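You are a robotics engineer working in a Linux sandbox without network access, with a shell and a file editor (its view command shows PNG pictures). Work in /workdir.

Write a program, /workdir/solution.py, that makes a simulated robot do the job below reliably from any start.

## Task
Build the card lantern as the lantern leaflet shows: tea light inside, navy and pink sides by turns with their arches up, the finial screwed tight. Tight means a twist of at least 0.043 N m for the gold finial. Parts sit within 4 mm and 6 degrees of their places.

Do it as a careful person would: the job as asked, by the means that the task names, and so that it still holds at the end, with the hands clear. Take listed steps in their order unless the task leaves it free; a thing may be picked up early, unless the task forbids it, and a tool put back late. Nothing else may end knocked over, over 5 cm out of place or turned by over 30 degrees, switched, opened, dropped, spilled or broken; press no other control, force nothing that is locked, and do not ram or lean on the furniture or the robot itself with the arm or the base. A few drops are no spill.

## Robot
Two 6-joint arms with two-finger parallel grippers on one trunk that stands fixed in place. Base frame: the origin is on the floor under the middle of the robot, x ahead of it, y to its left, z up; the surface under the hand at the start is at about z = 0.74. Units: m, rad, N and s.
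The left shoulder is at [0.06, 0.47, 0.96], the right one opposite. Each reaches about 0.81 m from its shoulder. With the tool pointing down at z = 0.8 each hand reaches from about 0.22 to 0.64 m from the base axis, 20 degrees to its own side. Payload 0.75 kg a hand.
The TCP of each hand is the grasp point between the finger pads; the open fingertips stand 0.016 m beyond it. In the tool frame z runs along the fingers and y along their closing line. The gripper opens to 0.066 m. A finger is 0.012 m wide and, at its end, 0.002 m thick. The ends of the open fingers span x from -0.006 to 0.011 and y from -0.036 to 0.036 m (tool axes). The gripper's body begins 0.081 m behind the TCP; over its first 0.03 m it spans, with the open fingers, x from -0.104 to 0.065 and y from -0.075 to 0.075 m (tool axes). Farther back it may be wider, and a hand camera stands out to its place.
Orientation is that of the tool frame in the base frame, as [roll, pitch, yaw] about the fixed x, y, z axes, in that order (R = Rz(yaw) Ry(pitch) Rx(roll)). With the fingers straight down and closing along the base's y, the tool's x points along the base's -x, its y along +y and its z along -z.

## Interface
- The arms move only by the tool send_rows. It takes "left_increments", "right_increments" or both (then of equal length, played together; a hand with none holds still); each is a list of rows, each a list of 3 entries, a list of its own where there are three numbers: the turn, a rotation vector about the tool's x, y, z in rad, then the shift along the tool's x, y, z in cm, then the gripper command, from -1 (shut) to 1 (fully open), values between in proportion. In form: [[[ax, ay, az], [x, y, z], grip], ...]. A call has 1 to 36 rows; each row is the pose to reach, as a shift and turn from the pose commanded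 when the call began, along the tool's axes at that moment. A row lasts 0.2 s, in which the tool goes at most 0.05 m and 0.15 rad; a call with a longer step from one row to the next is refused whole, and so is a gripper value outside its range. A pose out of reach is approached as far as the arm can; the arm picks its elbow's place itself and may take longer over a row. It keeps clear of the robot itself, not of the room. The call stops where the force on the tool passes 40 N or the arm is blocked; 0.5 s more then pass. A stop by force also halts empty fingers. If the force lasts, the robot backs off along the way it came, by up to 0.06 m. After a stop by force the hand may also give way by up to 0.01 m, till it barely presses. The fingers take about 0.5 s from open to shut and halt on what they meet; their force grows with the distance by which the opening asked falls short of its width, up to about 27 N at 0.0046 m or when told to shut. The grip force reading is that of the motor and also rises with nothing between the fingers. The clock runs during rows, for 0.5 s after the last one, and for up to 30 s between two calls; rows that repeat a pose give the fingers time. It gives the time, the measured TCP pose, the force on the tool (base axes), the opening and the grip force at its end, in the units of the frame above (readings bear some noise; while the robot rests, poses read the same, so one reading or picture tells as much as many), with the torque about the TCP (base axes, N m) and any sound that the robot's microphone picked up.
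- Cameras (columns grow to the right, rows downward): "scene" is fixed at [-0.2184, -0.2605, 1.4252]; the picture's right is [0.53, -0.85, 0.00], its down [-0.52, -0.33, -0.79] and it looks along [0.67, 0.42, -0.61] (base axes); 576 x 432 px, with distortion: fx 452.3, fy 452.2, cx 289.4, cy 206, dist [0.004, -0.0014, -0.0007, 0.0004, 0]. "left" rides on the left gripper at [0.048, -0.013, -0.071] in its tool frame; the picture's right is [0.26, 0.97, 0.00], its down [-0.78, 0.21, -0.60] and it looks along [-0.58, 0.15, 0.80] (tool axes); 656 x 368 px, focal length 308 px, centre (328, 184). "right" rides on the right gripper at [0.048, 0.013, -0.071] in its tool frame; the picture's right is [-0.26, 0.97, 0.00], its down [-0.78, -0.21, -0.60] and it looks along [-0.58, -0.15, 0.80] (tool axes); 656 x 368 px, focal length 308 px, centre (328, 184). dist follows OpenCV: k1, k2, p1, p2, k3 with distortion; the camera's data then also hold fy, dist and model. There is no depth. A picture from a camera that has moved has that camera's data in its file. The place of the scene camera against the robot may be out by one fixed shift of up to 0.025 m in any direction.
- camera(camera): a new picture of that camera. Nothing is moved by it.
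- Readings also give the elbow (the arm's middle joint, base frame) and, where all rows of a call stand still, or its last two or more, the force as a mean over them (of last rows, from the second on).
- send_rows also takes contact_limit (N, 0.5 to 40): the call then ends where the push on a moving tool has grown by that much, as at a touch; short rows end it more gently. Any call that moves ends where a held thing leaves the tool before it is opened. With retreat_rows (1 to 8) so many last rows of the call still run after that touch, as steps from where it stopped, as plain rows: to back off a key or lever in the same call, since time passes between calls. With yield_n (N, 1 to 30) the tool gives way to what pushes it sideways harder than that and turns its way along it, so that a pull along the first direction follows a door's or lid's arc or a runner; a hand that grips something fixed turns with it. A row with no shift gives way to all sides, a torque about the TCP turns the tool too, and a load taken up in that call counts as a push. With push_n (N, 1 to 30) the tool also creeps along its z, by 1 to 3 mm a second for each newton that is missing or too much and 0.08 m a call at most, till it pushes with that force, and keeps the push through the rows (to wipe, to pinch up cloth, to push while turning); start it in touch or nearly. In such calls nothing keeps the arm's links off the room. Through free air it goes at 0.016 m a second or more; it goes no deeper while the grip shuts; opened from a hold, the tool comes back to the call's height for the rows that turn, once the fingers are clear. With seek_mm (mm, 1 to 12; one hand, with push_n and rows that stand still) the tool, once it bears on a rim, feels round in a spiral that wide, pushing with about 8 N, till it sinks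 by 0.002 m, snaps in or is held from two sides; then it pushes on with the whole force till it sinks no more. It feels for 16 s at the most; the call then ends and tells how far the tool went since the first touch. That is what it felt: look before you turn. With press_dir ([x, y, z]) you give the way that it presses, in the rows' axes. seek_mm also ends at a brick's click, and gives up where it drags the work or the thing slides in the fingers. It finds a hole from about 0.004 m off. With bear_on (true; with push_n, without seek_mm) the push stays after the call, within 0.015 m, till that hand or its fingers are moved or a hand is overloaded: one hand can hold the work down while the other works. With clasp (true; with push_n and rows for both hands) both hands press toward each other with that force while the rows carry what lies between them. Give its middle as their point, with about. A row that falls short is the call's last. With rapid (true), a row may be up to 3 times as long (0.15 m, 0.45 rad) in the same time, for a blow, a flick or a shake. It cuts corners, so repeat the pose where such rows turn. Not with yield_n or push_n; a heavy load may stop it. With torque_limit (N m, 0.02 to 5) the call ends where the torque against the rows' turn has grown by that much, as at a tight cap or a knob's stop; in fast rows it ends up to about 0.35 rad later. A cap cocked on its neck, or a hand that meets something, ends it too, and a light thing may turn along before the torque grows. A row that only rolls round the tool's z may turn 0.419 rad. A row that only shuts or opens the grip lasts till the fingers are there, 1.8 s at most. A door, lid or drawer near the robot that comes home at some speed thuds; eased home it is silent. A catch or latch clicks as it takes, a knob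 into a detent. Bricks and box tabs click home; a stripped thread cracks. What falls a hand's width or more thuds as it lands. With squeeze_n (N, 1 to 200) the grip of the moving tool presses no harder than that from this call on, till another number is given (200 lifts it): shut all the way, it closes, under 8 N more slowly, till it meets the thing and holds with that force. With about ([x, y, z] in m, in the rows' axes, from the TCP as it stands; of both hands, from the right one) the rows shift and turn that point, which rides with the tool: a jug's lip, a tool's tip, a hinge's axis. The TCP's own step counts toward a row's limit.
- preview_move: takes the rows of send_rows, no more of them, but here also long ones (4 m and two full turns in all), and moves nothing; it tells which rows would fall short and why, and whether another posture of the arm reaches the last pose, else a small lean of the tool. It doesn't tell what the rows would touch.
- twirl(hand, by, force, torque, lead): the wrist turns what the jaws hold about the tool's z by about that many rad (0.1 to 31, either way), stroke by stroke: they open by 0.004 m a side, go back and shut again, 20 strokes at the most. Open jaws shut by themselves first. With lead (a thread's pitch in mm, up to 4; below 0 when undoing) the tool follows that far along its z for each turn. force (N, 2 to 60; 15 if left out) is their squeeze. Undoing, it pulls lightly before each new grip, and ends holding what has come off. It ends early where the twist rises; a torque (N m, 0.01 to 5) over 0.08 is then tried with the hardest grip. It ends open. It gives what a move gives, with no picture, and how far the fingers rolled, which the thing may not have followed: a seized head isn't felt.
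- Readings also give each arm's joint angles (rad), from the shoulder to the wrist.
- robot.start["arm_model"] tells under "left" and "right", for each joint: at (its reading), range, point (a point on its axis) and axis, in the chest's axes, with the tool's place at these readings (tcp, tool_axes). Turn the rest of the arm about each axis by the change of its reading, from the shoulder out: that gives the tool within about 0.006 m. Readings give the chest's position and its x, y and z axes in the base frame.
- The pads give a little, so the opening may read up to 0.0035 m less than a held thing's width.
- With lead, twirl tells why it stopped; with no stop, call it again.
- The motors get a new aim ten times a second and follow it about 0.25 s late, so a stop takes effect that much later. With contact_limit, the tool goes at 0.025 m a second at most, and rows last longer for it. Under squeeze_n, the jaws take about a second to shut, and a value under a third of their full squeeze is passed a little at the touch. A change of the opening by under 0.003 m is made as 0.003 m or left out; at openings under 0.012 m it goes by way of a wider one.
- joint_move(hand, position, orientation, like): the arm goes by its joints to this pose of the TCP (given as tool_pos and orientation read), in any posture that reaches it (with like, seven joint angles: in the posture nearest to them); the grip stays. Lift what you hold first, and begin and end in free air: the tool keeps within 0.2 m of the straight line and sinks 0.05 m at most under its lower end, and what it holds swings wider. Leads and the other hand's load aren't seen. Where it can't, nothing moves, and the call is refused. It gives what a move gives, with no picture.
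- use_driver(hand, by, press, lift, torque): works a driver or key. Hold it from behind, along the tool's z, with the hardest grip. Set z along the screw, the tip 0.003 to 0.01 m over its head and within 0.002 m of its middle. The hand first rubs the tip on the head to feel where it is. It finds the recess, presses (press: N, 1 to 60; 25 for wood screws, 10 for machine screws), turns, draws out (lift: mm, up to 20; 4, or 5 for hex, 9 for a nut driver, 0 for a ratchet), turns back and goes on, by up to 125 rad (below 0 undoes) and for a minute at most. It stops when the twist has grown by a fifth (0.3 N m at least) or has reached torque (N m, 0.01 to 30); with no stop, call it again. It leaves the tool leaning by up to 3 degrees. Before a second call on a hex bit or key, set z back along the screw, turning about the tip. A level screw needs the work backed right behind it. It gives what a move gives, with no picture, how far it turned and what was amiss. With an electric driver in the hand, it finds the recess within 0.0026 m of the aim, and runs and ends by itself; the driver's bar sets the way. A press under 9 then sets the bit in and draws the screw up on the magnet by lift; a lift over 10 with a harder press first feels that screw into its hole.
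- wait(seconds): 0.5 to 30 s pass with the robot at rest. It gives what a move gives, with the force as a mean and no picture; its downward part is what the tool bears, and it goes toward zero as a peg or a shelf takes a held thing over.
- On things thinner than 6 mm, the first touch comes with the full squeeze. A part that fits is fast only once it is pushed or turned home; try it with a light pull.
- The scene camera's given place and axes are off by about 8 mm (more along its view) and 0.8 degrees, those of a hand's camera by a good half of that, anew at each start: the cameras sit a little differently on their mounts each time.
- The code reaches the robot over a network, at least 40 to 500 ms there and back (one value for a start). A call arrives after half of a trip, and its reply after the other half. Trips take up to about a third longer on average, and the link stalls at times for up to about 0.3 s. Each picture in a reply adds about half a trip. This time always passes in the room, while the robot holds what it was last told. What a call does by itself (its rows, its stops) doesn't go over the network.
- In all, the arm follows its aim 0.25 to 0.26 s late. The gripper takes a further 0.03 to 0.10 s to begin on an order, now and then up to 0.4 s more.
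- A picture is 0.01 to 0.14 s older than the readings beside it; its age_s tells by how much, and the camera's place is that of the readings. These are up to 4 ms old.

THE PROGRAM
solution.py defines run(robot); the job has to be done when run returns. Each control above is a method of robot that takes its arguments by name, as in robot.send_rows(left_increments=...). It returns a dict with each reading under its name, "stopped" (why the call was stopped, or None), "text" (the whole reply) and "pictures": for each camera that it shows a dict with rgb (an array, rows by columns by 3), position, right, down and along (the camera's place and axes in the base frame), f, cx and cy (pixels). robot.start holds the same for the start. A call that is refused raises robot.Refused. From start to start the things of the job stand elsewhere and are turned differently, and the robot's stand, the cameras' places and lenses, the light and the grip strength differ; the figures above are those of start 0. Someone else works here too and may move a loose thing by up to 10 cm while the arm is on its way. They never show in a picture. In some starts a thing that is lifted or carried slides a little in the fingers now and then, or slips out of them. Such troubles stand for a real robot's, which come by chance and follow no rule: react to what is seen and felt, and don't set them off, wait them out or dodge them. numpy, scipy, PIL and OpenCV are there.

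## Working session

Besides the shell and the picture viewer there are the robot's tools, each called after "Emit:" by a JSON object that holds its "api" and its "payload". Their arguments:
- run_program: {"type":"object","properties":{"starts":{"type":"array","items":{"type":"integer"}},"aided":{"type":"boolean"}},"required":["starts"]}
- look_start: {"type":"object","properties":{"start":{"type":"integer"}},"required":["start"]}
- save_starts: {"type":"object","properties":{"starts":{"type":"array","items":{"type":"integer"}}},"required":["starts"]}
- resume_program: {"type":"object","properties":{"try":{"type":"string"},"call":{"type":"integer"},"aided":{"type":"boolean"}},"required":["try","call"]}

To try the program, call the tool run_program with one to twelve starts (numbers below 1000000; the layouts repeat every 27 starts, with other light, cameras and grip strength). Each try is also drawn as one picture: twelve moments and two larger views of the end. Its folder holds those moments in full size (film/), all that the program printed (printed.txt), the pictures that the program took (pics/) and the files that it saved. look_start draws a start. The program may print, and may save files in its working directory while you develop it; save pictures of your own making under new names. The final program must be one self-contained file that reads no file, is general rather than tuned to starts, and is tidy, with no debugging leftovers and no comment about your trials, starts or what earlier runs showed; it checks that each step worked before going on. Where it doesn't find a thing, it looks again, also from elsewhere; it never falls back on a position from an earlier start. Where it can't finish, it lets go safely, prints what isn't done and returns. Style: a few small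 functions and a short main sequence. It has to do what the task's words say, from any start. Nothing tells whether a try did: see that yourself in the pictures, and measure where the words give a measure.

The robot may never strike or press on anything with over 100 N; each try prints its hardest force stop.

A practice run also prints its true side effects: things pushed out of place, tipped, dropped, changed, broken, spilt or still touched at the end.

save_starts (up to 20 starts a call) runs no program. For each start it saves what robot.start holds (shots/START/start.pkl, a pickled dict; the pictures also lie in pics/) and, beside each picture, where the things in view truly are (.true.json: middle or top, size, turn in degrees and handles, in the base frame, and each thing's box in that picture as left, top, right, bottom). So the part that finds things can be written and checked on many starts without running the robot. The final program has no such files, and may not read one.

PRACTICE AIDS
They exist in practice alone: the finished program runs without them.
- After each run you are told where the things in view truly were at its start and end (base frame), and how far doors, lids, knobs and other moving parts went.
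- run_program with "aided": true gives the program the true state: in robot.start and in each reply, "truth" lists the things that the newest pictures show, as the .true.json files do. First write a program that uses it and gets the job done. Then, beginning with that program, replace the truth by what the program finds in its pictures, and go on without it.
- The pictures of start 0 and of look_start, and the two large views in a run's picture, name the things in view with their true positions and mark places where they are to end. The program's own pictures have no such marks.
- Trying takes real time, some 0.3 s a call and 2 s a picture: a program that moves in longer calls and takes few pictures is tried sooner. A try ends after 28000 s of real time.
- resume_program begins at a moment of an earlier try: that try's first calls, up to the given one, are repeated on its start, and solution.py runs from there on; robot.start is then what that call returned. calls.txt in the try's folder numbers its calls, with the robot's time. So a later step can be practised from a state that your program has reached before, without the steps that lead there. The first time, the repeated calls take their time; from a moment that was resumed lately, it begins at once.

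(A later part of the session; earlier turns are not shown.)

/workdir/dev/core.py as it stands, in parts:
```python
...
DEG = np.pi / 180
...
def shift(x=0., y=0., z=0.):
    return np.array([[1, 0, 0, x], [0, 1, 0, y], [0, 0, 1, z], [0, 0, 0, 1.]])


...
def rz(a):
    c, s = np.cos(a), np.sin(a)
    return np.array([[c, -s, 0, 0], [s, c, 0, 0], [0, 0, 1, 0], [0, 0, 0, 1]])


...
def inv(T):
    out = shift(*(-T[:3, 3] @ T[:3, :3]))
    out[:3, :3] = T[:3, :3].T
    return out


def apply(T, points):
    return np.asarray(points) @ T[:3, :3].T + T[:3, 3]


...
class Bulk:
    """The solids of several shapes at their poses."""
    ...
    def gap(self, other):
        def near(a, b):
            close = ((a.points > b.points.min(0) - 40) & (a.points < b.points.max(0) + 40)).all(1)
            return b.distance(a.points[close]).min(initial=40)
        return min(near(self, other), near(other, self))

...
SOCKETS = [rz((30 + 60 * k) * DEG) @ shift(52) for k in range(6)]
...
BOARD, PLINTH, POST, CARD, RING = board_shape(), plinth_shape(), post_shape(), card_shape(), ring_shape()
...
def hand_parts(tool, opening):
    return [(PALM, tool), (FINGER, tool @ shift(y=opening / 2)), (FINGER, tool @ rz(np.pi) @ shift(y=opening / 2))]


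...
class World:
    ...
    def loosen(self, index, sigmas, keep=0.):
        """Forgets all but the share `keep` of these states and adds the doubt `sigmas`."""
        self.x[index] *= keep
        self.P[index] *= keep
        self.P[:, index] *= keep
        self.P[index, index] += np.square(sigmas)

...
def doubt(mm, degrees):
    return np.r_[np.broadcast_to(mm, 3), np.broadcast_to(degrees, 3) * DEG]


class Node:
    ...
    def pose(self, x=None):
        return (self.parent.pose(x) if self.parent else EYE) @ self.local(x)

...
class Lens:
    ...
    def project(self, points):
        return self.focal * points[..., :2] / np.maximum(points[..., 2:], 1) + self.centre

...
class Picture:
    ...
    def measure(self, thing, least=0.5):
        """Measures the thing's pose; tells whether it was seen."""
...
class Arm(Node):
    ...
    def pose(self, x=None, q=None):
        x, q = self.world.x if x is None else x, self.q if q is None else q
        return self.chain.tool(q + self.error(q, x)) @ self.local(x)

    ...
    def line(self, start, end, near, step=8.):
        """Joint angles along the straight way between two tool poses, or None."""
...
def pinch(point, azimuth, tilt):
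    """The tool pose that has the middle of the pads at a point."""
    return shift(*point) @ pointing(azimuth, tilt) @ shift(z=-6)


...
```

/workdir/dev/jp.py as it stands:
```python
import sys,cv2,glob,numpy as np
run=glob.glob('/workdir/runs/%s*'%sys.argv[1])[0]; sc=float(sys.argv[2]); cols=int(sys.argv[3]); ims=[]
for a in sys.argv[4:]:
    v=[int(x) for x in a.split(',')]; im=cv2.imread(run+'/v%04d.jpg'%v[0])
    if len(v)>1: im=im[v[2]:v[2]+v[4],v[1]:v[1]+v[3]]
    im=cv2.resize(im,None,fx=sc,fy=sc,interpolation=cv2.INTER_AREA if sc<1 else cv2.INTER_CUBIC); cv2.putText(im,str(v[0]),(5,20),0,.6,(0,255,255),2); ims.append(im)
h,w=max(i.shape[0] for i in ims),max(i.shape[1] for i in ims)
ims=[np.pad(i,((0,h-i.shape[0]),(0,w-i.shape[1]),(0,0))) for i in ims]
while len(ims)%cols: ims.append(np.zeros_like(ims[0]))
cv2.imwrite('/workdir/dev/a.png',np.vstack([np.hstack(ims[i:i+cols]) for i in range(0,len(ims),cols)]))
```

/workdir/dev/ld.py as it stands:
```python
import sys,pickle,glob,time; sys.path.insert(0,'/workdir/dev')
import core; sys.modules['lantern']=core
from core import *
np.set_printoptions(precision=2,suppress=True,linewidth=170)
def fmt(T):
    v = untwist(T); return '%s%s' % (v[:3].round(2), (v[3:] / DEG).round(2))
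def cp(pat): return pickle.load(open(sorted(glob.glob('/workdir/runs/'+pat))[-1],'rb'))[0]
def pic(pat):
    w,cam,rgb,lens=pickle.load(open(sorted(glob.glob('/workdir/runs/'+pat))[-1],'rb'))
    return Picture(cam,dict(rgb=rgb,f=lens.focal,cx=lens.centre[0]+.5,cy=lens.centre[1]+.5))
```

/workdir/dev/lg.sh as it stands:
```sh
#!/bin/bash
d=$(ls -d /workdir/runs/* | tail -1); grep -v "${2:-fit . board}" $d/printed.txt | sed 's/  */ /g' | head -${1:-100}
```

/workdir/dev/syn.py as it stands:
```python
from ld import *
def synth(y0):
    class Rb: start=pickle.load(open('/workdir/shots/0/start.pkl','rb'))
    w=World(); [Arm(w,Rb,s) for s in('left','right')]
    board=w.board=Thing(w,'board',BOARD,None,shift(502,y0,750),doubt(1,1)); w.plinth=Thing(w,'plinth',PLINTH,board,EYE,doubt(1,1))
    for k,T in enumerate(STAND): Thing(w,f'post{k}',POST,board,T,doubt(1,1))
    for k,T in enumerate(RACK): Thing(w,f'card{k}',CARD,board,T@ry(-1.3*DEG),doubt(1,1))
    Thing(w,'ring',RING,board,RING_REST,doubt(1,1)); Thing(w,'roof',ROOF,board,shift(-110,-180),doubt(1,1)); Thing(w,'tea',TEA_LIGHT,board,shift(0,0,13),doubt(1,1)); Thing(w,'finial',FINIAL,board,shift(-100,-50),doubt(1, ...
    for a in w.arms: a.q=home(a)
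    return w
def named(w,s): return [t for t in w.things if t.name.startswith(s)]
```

```bash
cd /workdir && dev/lg.sh 200 "  fit"; dev/lg.sh 300 zzz | grep "fit . card"; ls runs/027_start0/*.jpg | tr '\n' ' ' | sed 's/runs.027_start0.//g'
```

```text
[142 346s] restored /workdir/runs/026_start0/cp_post2_346.20.pkl 0.006
[142 346s] PLAN 1.5 right card2 G [-0. 3. 97.2] az 88 -> 30 tilt 30
[147 356s] grab card2 0.5
[148 359s] CHECKPOINT card held
[148 359s] outward 1
[150 366s] spread card2 2.07
[153 368s] hover A [ -1.51 21.93 123.92] gA [-0.36 19.44] B [ 16.22 -20.45 121.47] gB [ -0.37 -20.94] rot [ 3.23 -0.48 22.67] pl [2.68 3.45 0.01][-0. 0. -1.22]
[155 372s] low A [-3.2 15.81 96.74] gA [-0.06 20.34] B [ 14.01 -26.85 96.52] gB [ 0.12 -20.35] rot [ 0.23 0.26 21.97] pl [2.95 3.63 0.01][-0. 0. -1.23]
[157 374s] push A [ 0.27 24.35 92.38] gA [-0.1 21.66] B [ 17.44 -18.32 92.88] gB [ -0.33 -20.85] rot [-0.61 -0.16 21.93] pl [2.85 3.25 0.01][-0.01 0. -1.27]
[159 377s] sweep A [ 1.99 26.14 94.51] gA [ 1.33 22.44] B [ 19.23 -16.51 94.54] gB [ 0.39 -20.21] rot [-0.07 0.12 22.01] pl [3.26 3.58 0.01][-0.01 0. -1.25]
[161 380s] shut A [ 4.92 26.64 93.43] gA [ 1.31 22.4 ] B [ 4.57 -19.36 93.7 ] gB [ -0.24 -20.78] rot [-0.33 0.11 -0.43] pl [2.92 3.59 0.01][-0.01 0. -1.2 ]
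[163 383s] back A [ 1.93 24.98 95.28] gA [ 2.4 23.24] B [ 1.78 -21.02 94.99] gB [ -0.42 -21.73] rot [ 0.35 0.1 -0.19] pl [2.75 3.38 0.01][-0.01 0. -1.18]
[165 387s] wiggle A [ 0.64 24.54 96.11] gA [-0.12 20.64] B [ 0.66 -21.46 95.92] gB [ 0.87 -21.35] rot [0.23 0.07 0.02] pl [2.7 3.48 0.01][-0.01 0. -1.31]
[167 391s] down A [ 0.49 24.65 76.16] gA [-0.49 20.59] B [ 0.24 -21.35 75.82] gB [ -0.3 -21.35] rot [ 0.42 0.11 -0.31] pl [2.84 3.45 0.01][-0.01 0. -1.26]
[169 396s] down A [ 1.05 25.47 55.99] gA [-0.21 20.87] B [ 0.91 -20.53 55.35] gB [ -0.1 -20.51] rot [ 0.8 -0.37 -0.18] pl [2.82 3.22 0.01][-0.01 0. -1.3 ]
[171 400s] down A [-0.28 24.37 35.4 ] gA [-0.68 20.01] B [ -0.33 -21.63 35.15] gB [ -0.52 -20.49] rot [ 0.31 -0.05 -0.06] pl [2.68 3.6 0.01][-0.01 0. -1.28]
[173 405s] down A [ 0.21 25.89 17.52] gA [-0.08 20.52] B [ 0.06 -20.11 16.81] gB [ -0.26 -20.15] rot [ 0.89 0.02 -0.19] pl [2.64 3.4 0.01][-0.01 0. -1.29]
[177 410s] free [ 0.48 -0.31 11.76 0.7 2.07 -0.49]
[177 410s] PLAN 1.7 right card0 G [-0. 3. 97.2] az 88 -> 90 tilt 30
[182 420s] grab card0 0.5
[183 422s] CHECKPOINT card held
[183 422s] outward -1
[186 436s] spread card0 3.15
[189 440s] hover A [ -0.52 14.39 124.32] gA [ 0.58 19.74] B [-17.55 -28.34 124.44] gB [ 0.54 -21.63] rot [ -0.2 -0.19 -21.74] pl [ 3.14 3.36 -0.01][-0.02 -0. -1.16]
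[191 444s] low A [ 1.2 17.43 92.72] gA [ 0.17 20.44] B [-15.82 -25.3 92.93] gB [ 0.44 -21.04] rot [ -0.27 -0.01 -21.72] pl [ 2.72 3.81 -0.01][-0.02 -0. -1.19]
[193 447s] push A [ 0.6 24.64 94.85] gA [ 0.17 22.8 ] B [-16.73 -17.97 94.83] gB [ 0.21 -20.82] rot [ 0.05 0.16 -22.14] pl [ 3.11 3.78 -0.01][-0.02 -0. -1.14]
[195 449s] sweep A [-0.59 25.37 95.71] gA [-0.08 22.35] B [-17.97 -17.22 95.61] gB [ 0.08 -20.72] rot [ 0.1 -0.15 -22.2 ] pl [ 3.24 4.08 -0.01][-0.02 -0. -1.08]
[197 453s] shut A [-3.59 27.31 94.39] gA [ 0.29 20. ] B [ -3.56 -18.69 94.33] gB [ 0.09 -20.88] rot [0.07 0.3 0.05] pl [ 3.37 3.97 -0.01][-0.02 -0. -1.02]
[199 455s] back A [ 0.83 25.97 96.53] gA [ 0.15 22.96] B [ 0.91 -20.03 96.15] gB [ 0.05 -20.67] rot [ 0.48 -0.33 0.1 ] pl [ 3.24 4.07 -0.01][-0.02 -0. -1.1 ]
[201 459s] wiggle A [ 2.44 24.01 95.69] gA [ 1.35 21.81] B [ 2.37 -21.99 95.57] gB [ -0.48 -21.14] rot [ 0.15 -0.3 -0.09] pl [ 2.7 4.11 -0.01][-0.02 -0. -1.04]
[203 464s] down A [ 0.5 24.25 75.01] gA [ 0.26 22.05] B [ 0.26 -21.75 74.67] gB [ -0.15 -20.24] rot [ 0.42 0.06 -0.3 ] pl [ 2.72 4.11 -0.01][-0.02 -0. -1. ]
[205 468s] down A [-0.57 23.17 54.56] gA [-0.66 20.74] B [ -0.8 -22.83 54.36] gB [ -1.04 -20.54] rot [ 0.26 -0.07 -0.28] pl [ 2.83 4.14 -0.01][-0.02 -0. -1.01]
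[207 472s] down A [-0.18 22.46 34.27] gA [-0.25 20.38] B [ -0.52 -23.53 34.61] gB [ -0.44 -20.74] rot [-0.43 0.03 -0.42] pl [ 2.81 4.16 -0.01][-0.02 -0. -1.06]
[209 477s] down A [-0.41 23.22 15.08] gA [ 0.03 20.63] B [ -0.43 -22.78 15. ] gB [ -0.15 -20.31] rot [ 0.1 0.06 -0.03] pl [ 2.86 4.14 -0.01][-0.02 -0. -1.12]
[213 481s] free [ 0.01 0. 0.37 -0.13 -0.14 0.24]
[145 353s] fit r card2 0.73 m1 [ 0.54 -0.37 0.11][ 0.1 -0.28 -0.17]
[150 366s] fit r card2 0.62 m12 [ 1.47 13.17 -3. ][ 6.49 -1.22 0.98]
[152 368s] fit l card2 0.48 m25 [ 0.38 -4.79 -0.38][-2.02 0.43 -0.25]
[153 368s] fit l card2 0.83 m28 [ 0.39 -6.91 -0.38][-3.41 0.16 -0.14]
[155 372s] fit l card2 0.70 m0 [-0.23 -0.09 0.06][-0.05 0.12 -0.04]
[157 374s] fit l card2 0.62 m3 [-0.39 -1.12 0.47][-0.41 0.2 -0.05]
[159 377s] fit l card2 0.68 m1 [-0.63 -0.04 0.05][-0.03 0.3 0.03]
[161 380s] fit l card2 0.53 m1 [-0.31 -0.65 0.11][-0.23 0.13 -0.22]
[163 383s] fit l card2 0.62 m3 [ 0.03 -0.26 -0.45][-0.12 0.04 -0.2 ]
[165 387s] fit l card2 0.61 m2 [ 0.18 -0.22 0.28][-0.06 -0.04 -0.14]
[167 391s] fit l card2 0.61 m0 [-0.09 0.4 0.02][ 0.19 0.04 -0.03]
[169 396s] fit l card2 0.64 m2 [ 0.43 0.76 -0.16][ 0.57 -0.21 -0.06]
[171 400s] fit l card2 0.74 m1 [-0.24 0.11 0.12][-0.09 0.06 -0.04]
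[173 405s] fit l card2 0.66 m1 [-0.01 0.65 -0.15][ 0.48 -0.03 0.02]
[177 410s] fit l card2 0.64 m16 [ 0.68 -0.38 11.64][ 0.72 2. -0.33]
[180 416s] fit r card0 0.70 m1 [0.36 0.47 0.07][ 0.06 -0.64 -0.34]
[186 436s] fit r card0 0.69 m1 [ 0.67 2.65 -0.71][ 0.75 -0.36 0.3 ]
[188 440s] fit l card0 0.61 m2 [ 0.25 -2.07 0.33][-0.75 0.17 -0.05]
[189 440s] fit l card0 0.58 m9 [-0.15 -0.01 0.62][-0. 0.06 -0.05]
[191 444s] fit l card0 0.63 m3 [-0.02 0.16 -0.5 ][-0.06 0.01 0.03]
[193 447s] fit l card0 0.68 m2 [0.28 0.19 0.3 ][ 0.08 -0.12 0.02]
[195 449s] fit l card0 0.68 m1 [0.14 0.35 0.13][ 0.13 -0.04 0.03]
[197 453s] fit l card0 0.70 m1 [ 0.39 -0.1 -0.05][0.01 0.06 0.22]
[199 455s] fit l card0 0.64 m1 [0.11 0.24 0.01][0.05 0.04 0.12]
[201 459s] fit l card0 0.69 m7 [-0.22 -0.51 -0.49][-0.11 0.07 0.01]
[203 464s] fit l card0 0.58 m0 [0.1 0. 0.14][ 0.02 0.04 -0.07]
[205 468s] fit l card0 0.67 m1 [-0.03 0.33 -0.15][ 0.24 -0.06 -0.01]
[207 472s] fit l card0 0.71 m1 [ 0.08 -0.54 0.05][-0.3 -0.07 -0.22]
[209 477s] fit l card0 0.84 m0 [-0.03 -0.02 0.15][0.01 0.05 0.03]
[213 481s] fit l card0 0.61 m0 [0.01 0. 0.46][-0.14 -0.15 0.25]
v0145.jpg v0150.jpg v0152.jpg v0153.jpg v0155.jpg v0157.jpg v0159.jpg v0161.jpg v0163.jpg v0165.jpg v0167.jpg v0169.jpg v0171.jpg v0173.jpg v0177.jpg v0180.jpg v0186.jpg v0188.jpg v0189.jpg v0191.jpg v0193.jpg v0195.jpg v0197.jpg v0199.jpg v0201.jpg v0203.jpg v0205.jpg v0207.jpg v0209.jpg v0213.jpg 
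```

```bash
cd /workdir && python dev/jp.py 027 0.7 2 150 153 161 177 186 213
```

```text
(no output)
```

View /workdir/dev/a.png

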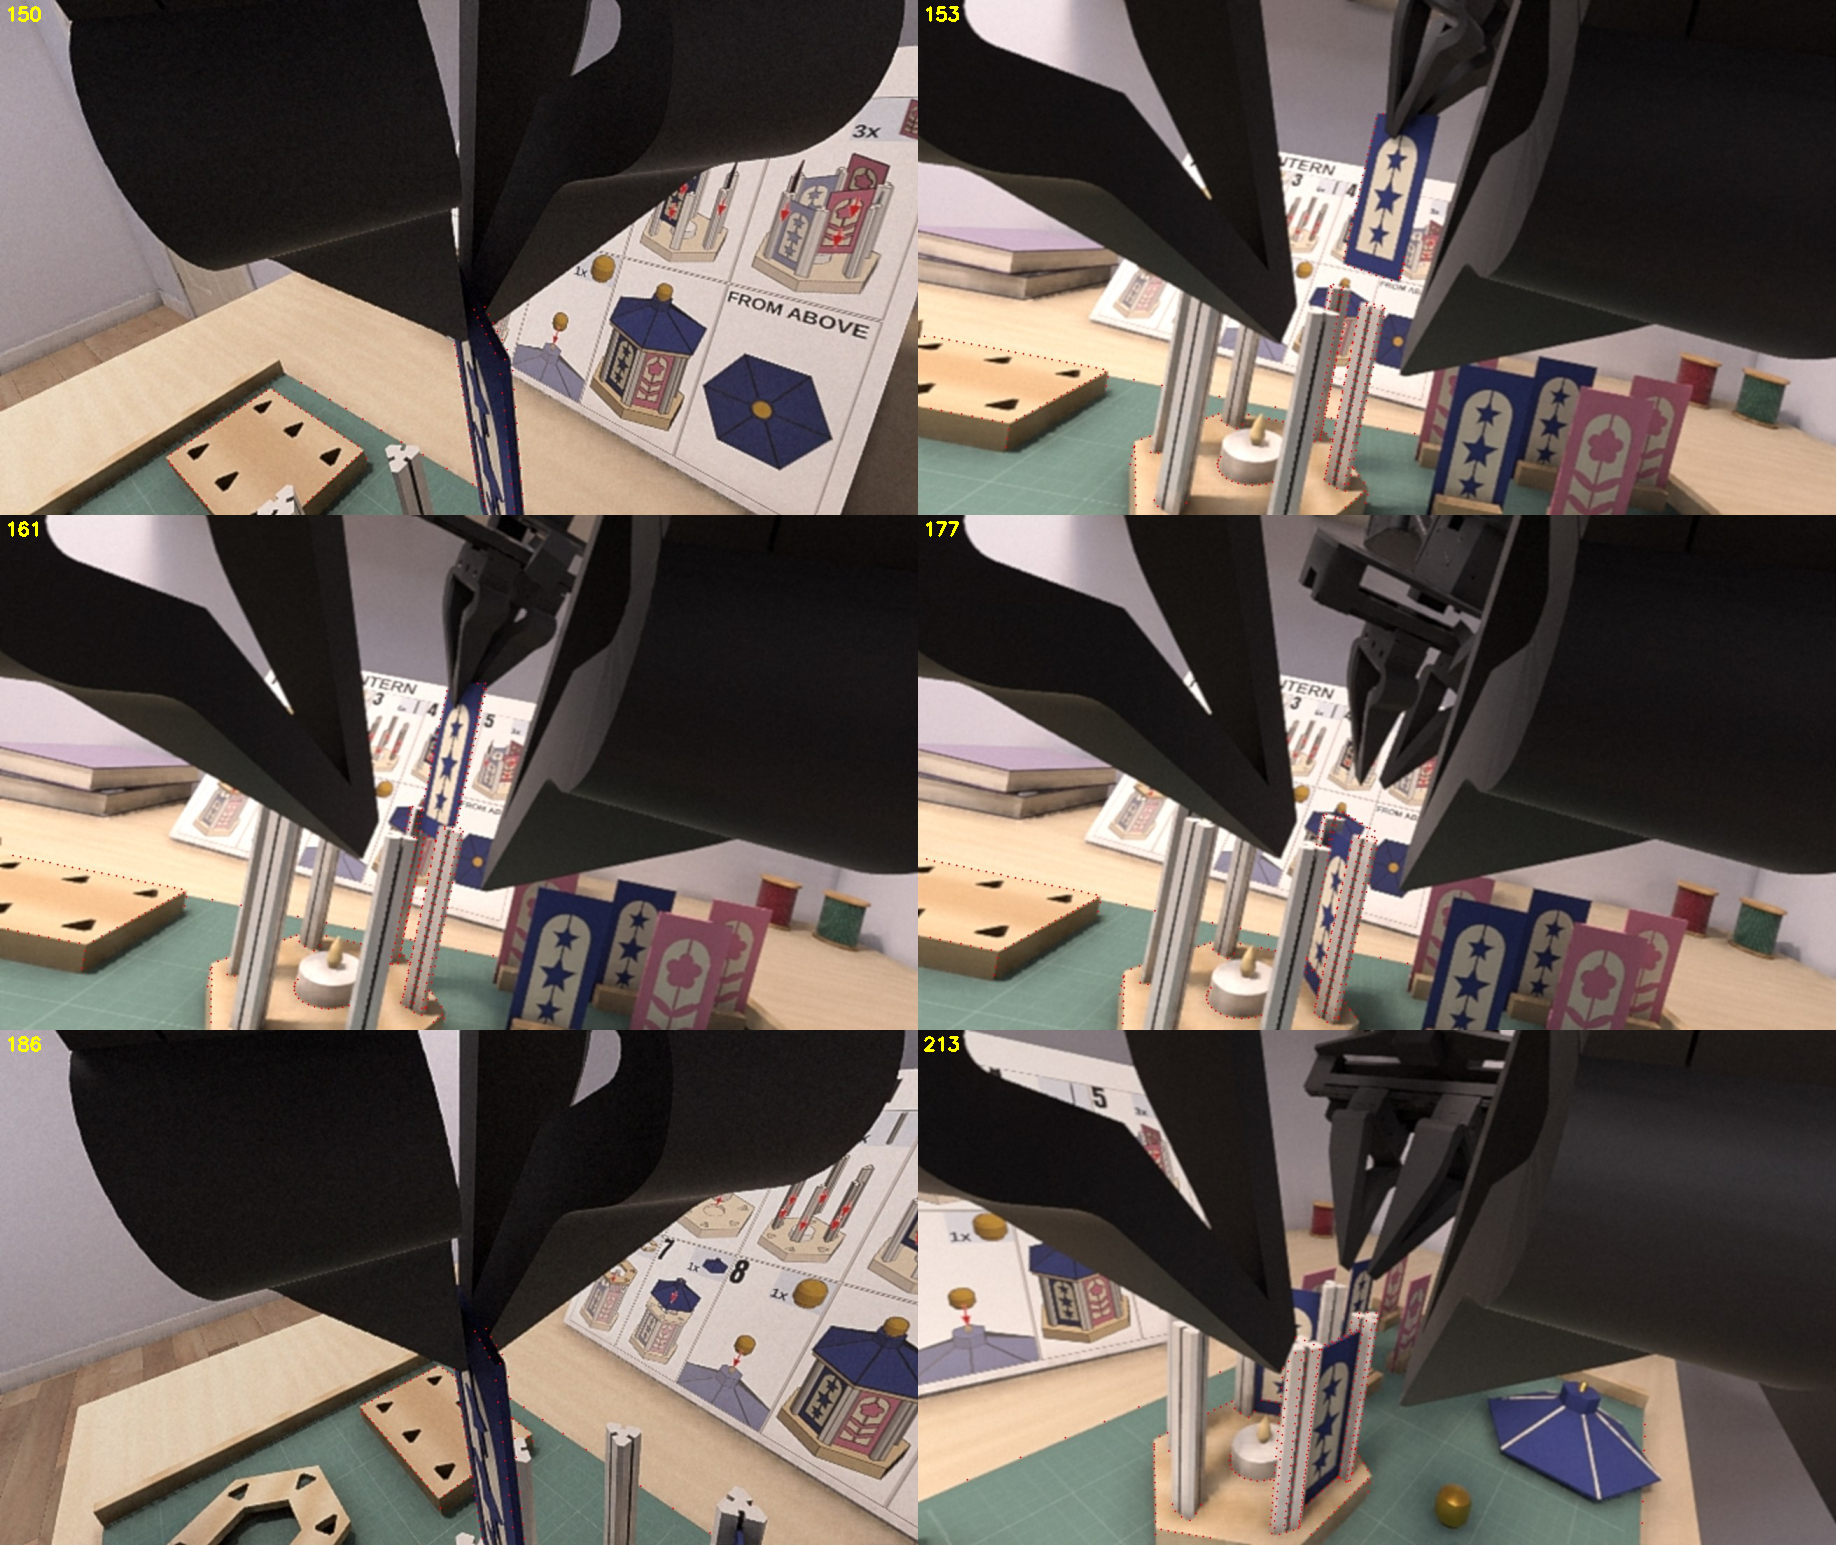

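```bash
cd /workdir && cat > dev/t6.py <<'EOF'
from syn import *
gs=[((y,z),t) for (y,z) in((6,92),(-15,92),(-15,70)) for t in(20,30,40,50,60,70)]
G=[pinch((0,y,z),90,t) for (y,z),t in gs]
t0=time.time()
for a,Ga in zip(gs,G):
    print(a,' '.join('%5.1f'%Bulk(hand_parts(Ga,16)).gap(Bulk(hand_parts(rz(np.pi)@Gb,16))) for Gb in G[:12]))
print(time.time()-t0)
SIDES=[rz(60*k*DEG)@shift(45.03,0,18) for k in range(6)]
w=synth(10); posts=Bulk([(POST,S@shift(z=4)) for S in SOCKETS])
for a,Ga in zip(gs[:12],G):
    print(a,next(h for h in range(0,50,2) if posts.gap(Bulk(hand_parts(SIDES[0]@shift(z=h)@Ga,10)))>3))
EOF
cd dev && python t6.py
```

```text
((6, 92), 20) -25.0 -21.8  -8.4  -7.6 -19.5 -10.1 -20.5 -14.0  -9.7 -18.6 -17.1  -3.0
((6, 92), 30) -21.8  -7.5  -5.8 -17.6 -12.0  -5.8 -14.0  -8.4 -17.5 -16.9  -2.5  -2.8
((6, 92), 40)  -8.4  -5.8 -15.8 -13.7  -5.8  -5.8  -9.7 -17.5 -15.7  -2.1  -2.3  -2.5
((6, 92), 50)  -7.6 -17.6 -13.7  -5.7  -5.8  -5.8 -18.6 -16.9  -2.1  -2.0  -2.1  -2.2
((6, 92), 60) -19.5 -12.0  -5.8  -5.8  -5.8  -5.8 -17.1  -2.5  -2.3  -2.1  -2.0  -2.0
((6, 92), 70) -10.1  -5.8  -5.8  -5.8  -5.8  -5.6  -3.0  -2.8  -2.5  -2.2  -2.0  -2.0
((-15, 92), 20) -20.5 -14.0  -9.7 -18.6 -17.1  -3.0 -18.5 -10.6 -21.8 -19.3   2.6  10.2
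((-15, 92), 30) -14.0  -8.4 -17.5 -16.9  -2.5  -2.8 -10.6 -18.9 -18.2   0.4   9.3  10.4
((-15, 92), 40)  -9.7 -17.5 -15.7  -2.1  -2.3  -2.5 -21.8 -18.2  -2.2   7.5   8.5   9.2
((-15, 92), 50) -18.6 -16.9  -2.1  -2.0  -2.1  -2.2 -19.3   0.4   7.5   6.1   7.1   8.0
((-15, 92), 60) -17.1  -2.5  -2.3  -2.1  -2.0  -2.0   2.6   9.3   8.5   7.1   6.2   6.5
((-15, 92), 70)  -3.0  -2.8  -2.5  -2.2  -2.0  -2.0  10.2  10.4   9.2   8.0   6.5   7.0
((-15, 70), 20) -23.3 -25.0  -4.4 -16.3  -6.0  -2.6 -25.0  -6.8 -17.6  -2.8   9.2  12.2
((-15, 70), 30) -20.8  -5.0 -12.4  -6.8  -2.0  -2.0  -3.9 -15.5  -7.7  10.1  14.1  16.3
((-15, 70), 40)  -8.8  -9.7  -4.5  -0.8  -0.2  -0.4 -11.5 -10.4  10.8  15.7  17.9  17.1
((-15, 70), 50)  -9.5  -2.9   1.6   2.3   2.0   1.5 -11.3   9.7  17.0  18.3  18.4  16.0
((-15, 70), 60)  -2.0   3.1   4.1   3.6   3.3   2.6   7.5  16.1  18.0  18.4  17.2  15.1
((-15, 70), 70)   4.6   5.1   5.0   4.2   4.2   4.1  14.2  16.3  16.7  16.1  15.8  14.5
0.21709823608398438
((6, 92), 20) 0
((6, 92), 30) 4
((6, 92), 40) 10
((6, 92), 50) 16
((6, 92), 60) 20
((6, 92), 70) 24
((-15, 92), 20) 28
((-15, 92), 30) 26
((-15, 92), 40) 26
((-15, 92), 50) 26
((-15, 92), 60) 26
((-15, 92), 70) 26
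```

```bash
cd /workdir/dev && cat > t7.py <<'EOF'
from ld import *
def rectify(p,T,x,sc=9):
    ys,zs=np.meshgrid(np.arange(-26,26,1/sc),np.arange(103,-3,-1/sc))
    pts=np.stack([np.full_like(ys,x),ys,zs],-1)
    u=p.lens.project(apply(inv(p.camera.pose())@T,pts)).astype('f')
    im=cv2.remap(p.rgb.astype('uint8')[:,:,::-1].copy(),u,None,cv2.INTER_CUBIC)
    for y in range(-25,26,5): cv2.line(im,(int((y+26)*sc),0),(int((y+26)*sc),12),(0,255,0)); cv2.line(im,(int((y+26)*sc),450),(int((y+26)*sc),462),(0,255,0))
    for z in range(0,101,5): cv2.line(im,(0,int((103-z)*sc)),(14,int((103-z)*sc)),(0,255,0)); cv2.line(im,(228,int((103-z)*sc)),(240,int((103-z)*sc)),(0,255,0)); cv2.putText(im,str(z),(16,int((103-z)*sc)+4),0,.4,(0,255,0))
    return im
out=[]
for f,n in(('026*/v0154.pkl','card1'),('026*/v0162.pkl','card0'),('027*/v0153.pkl','card2')):
    p=pic(f); w=p.world; c=[t for t in w.things if t.name==n][0]
    w.loosen(c.index,doubt(1,1),1)
    p.measure(w.board); print(p.measure(c,.3))
    x=np.sign((inv(c.pose())@p.camera.pose())[0,3])
    out.append(rectify(p,c.pose(),x))
cv2.imwrite('a.png',np.hstack(out))
EOF
python t7.py
```

```text
True
True
True
```

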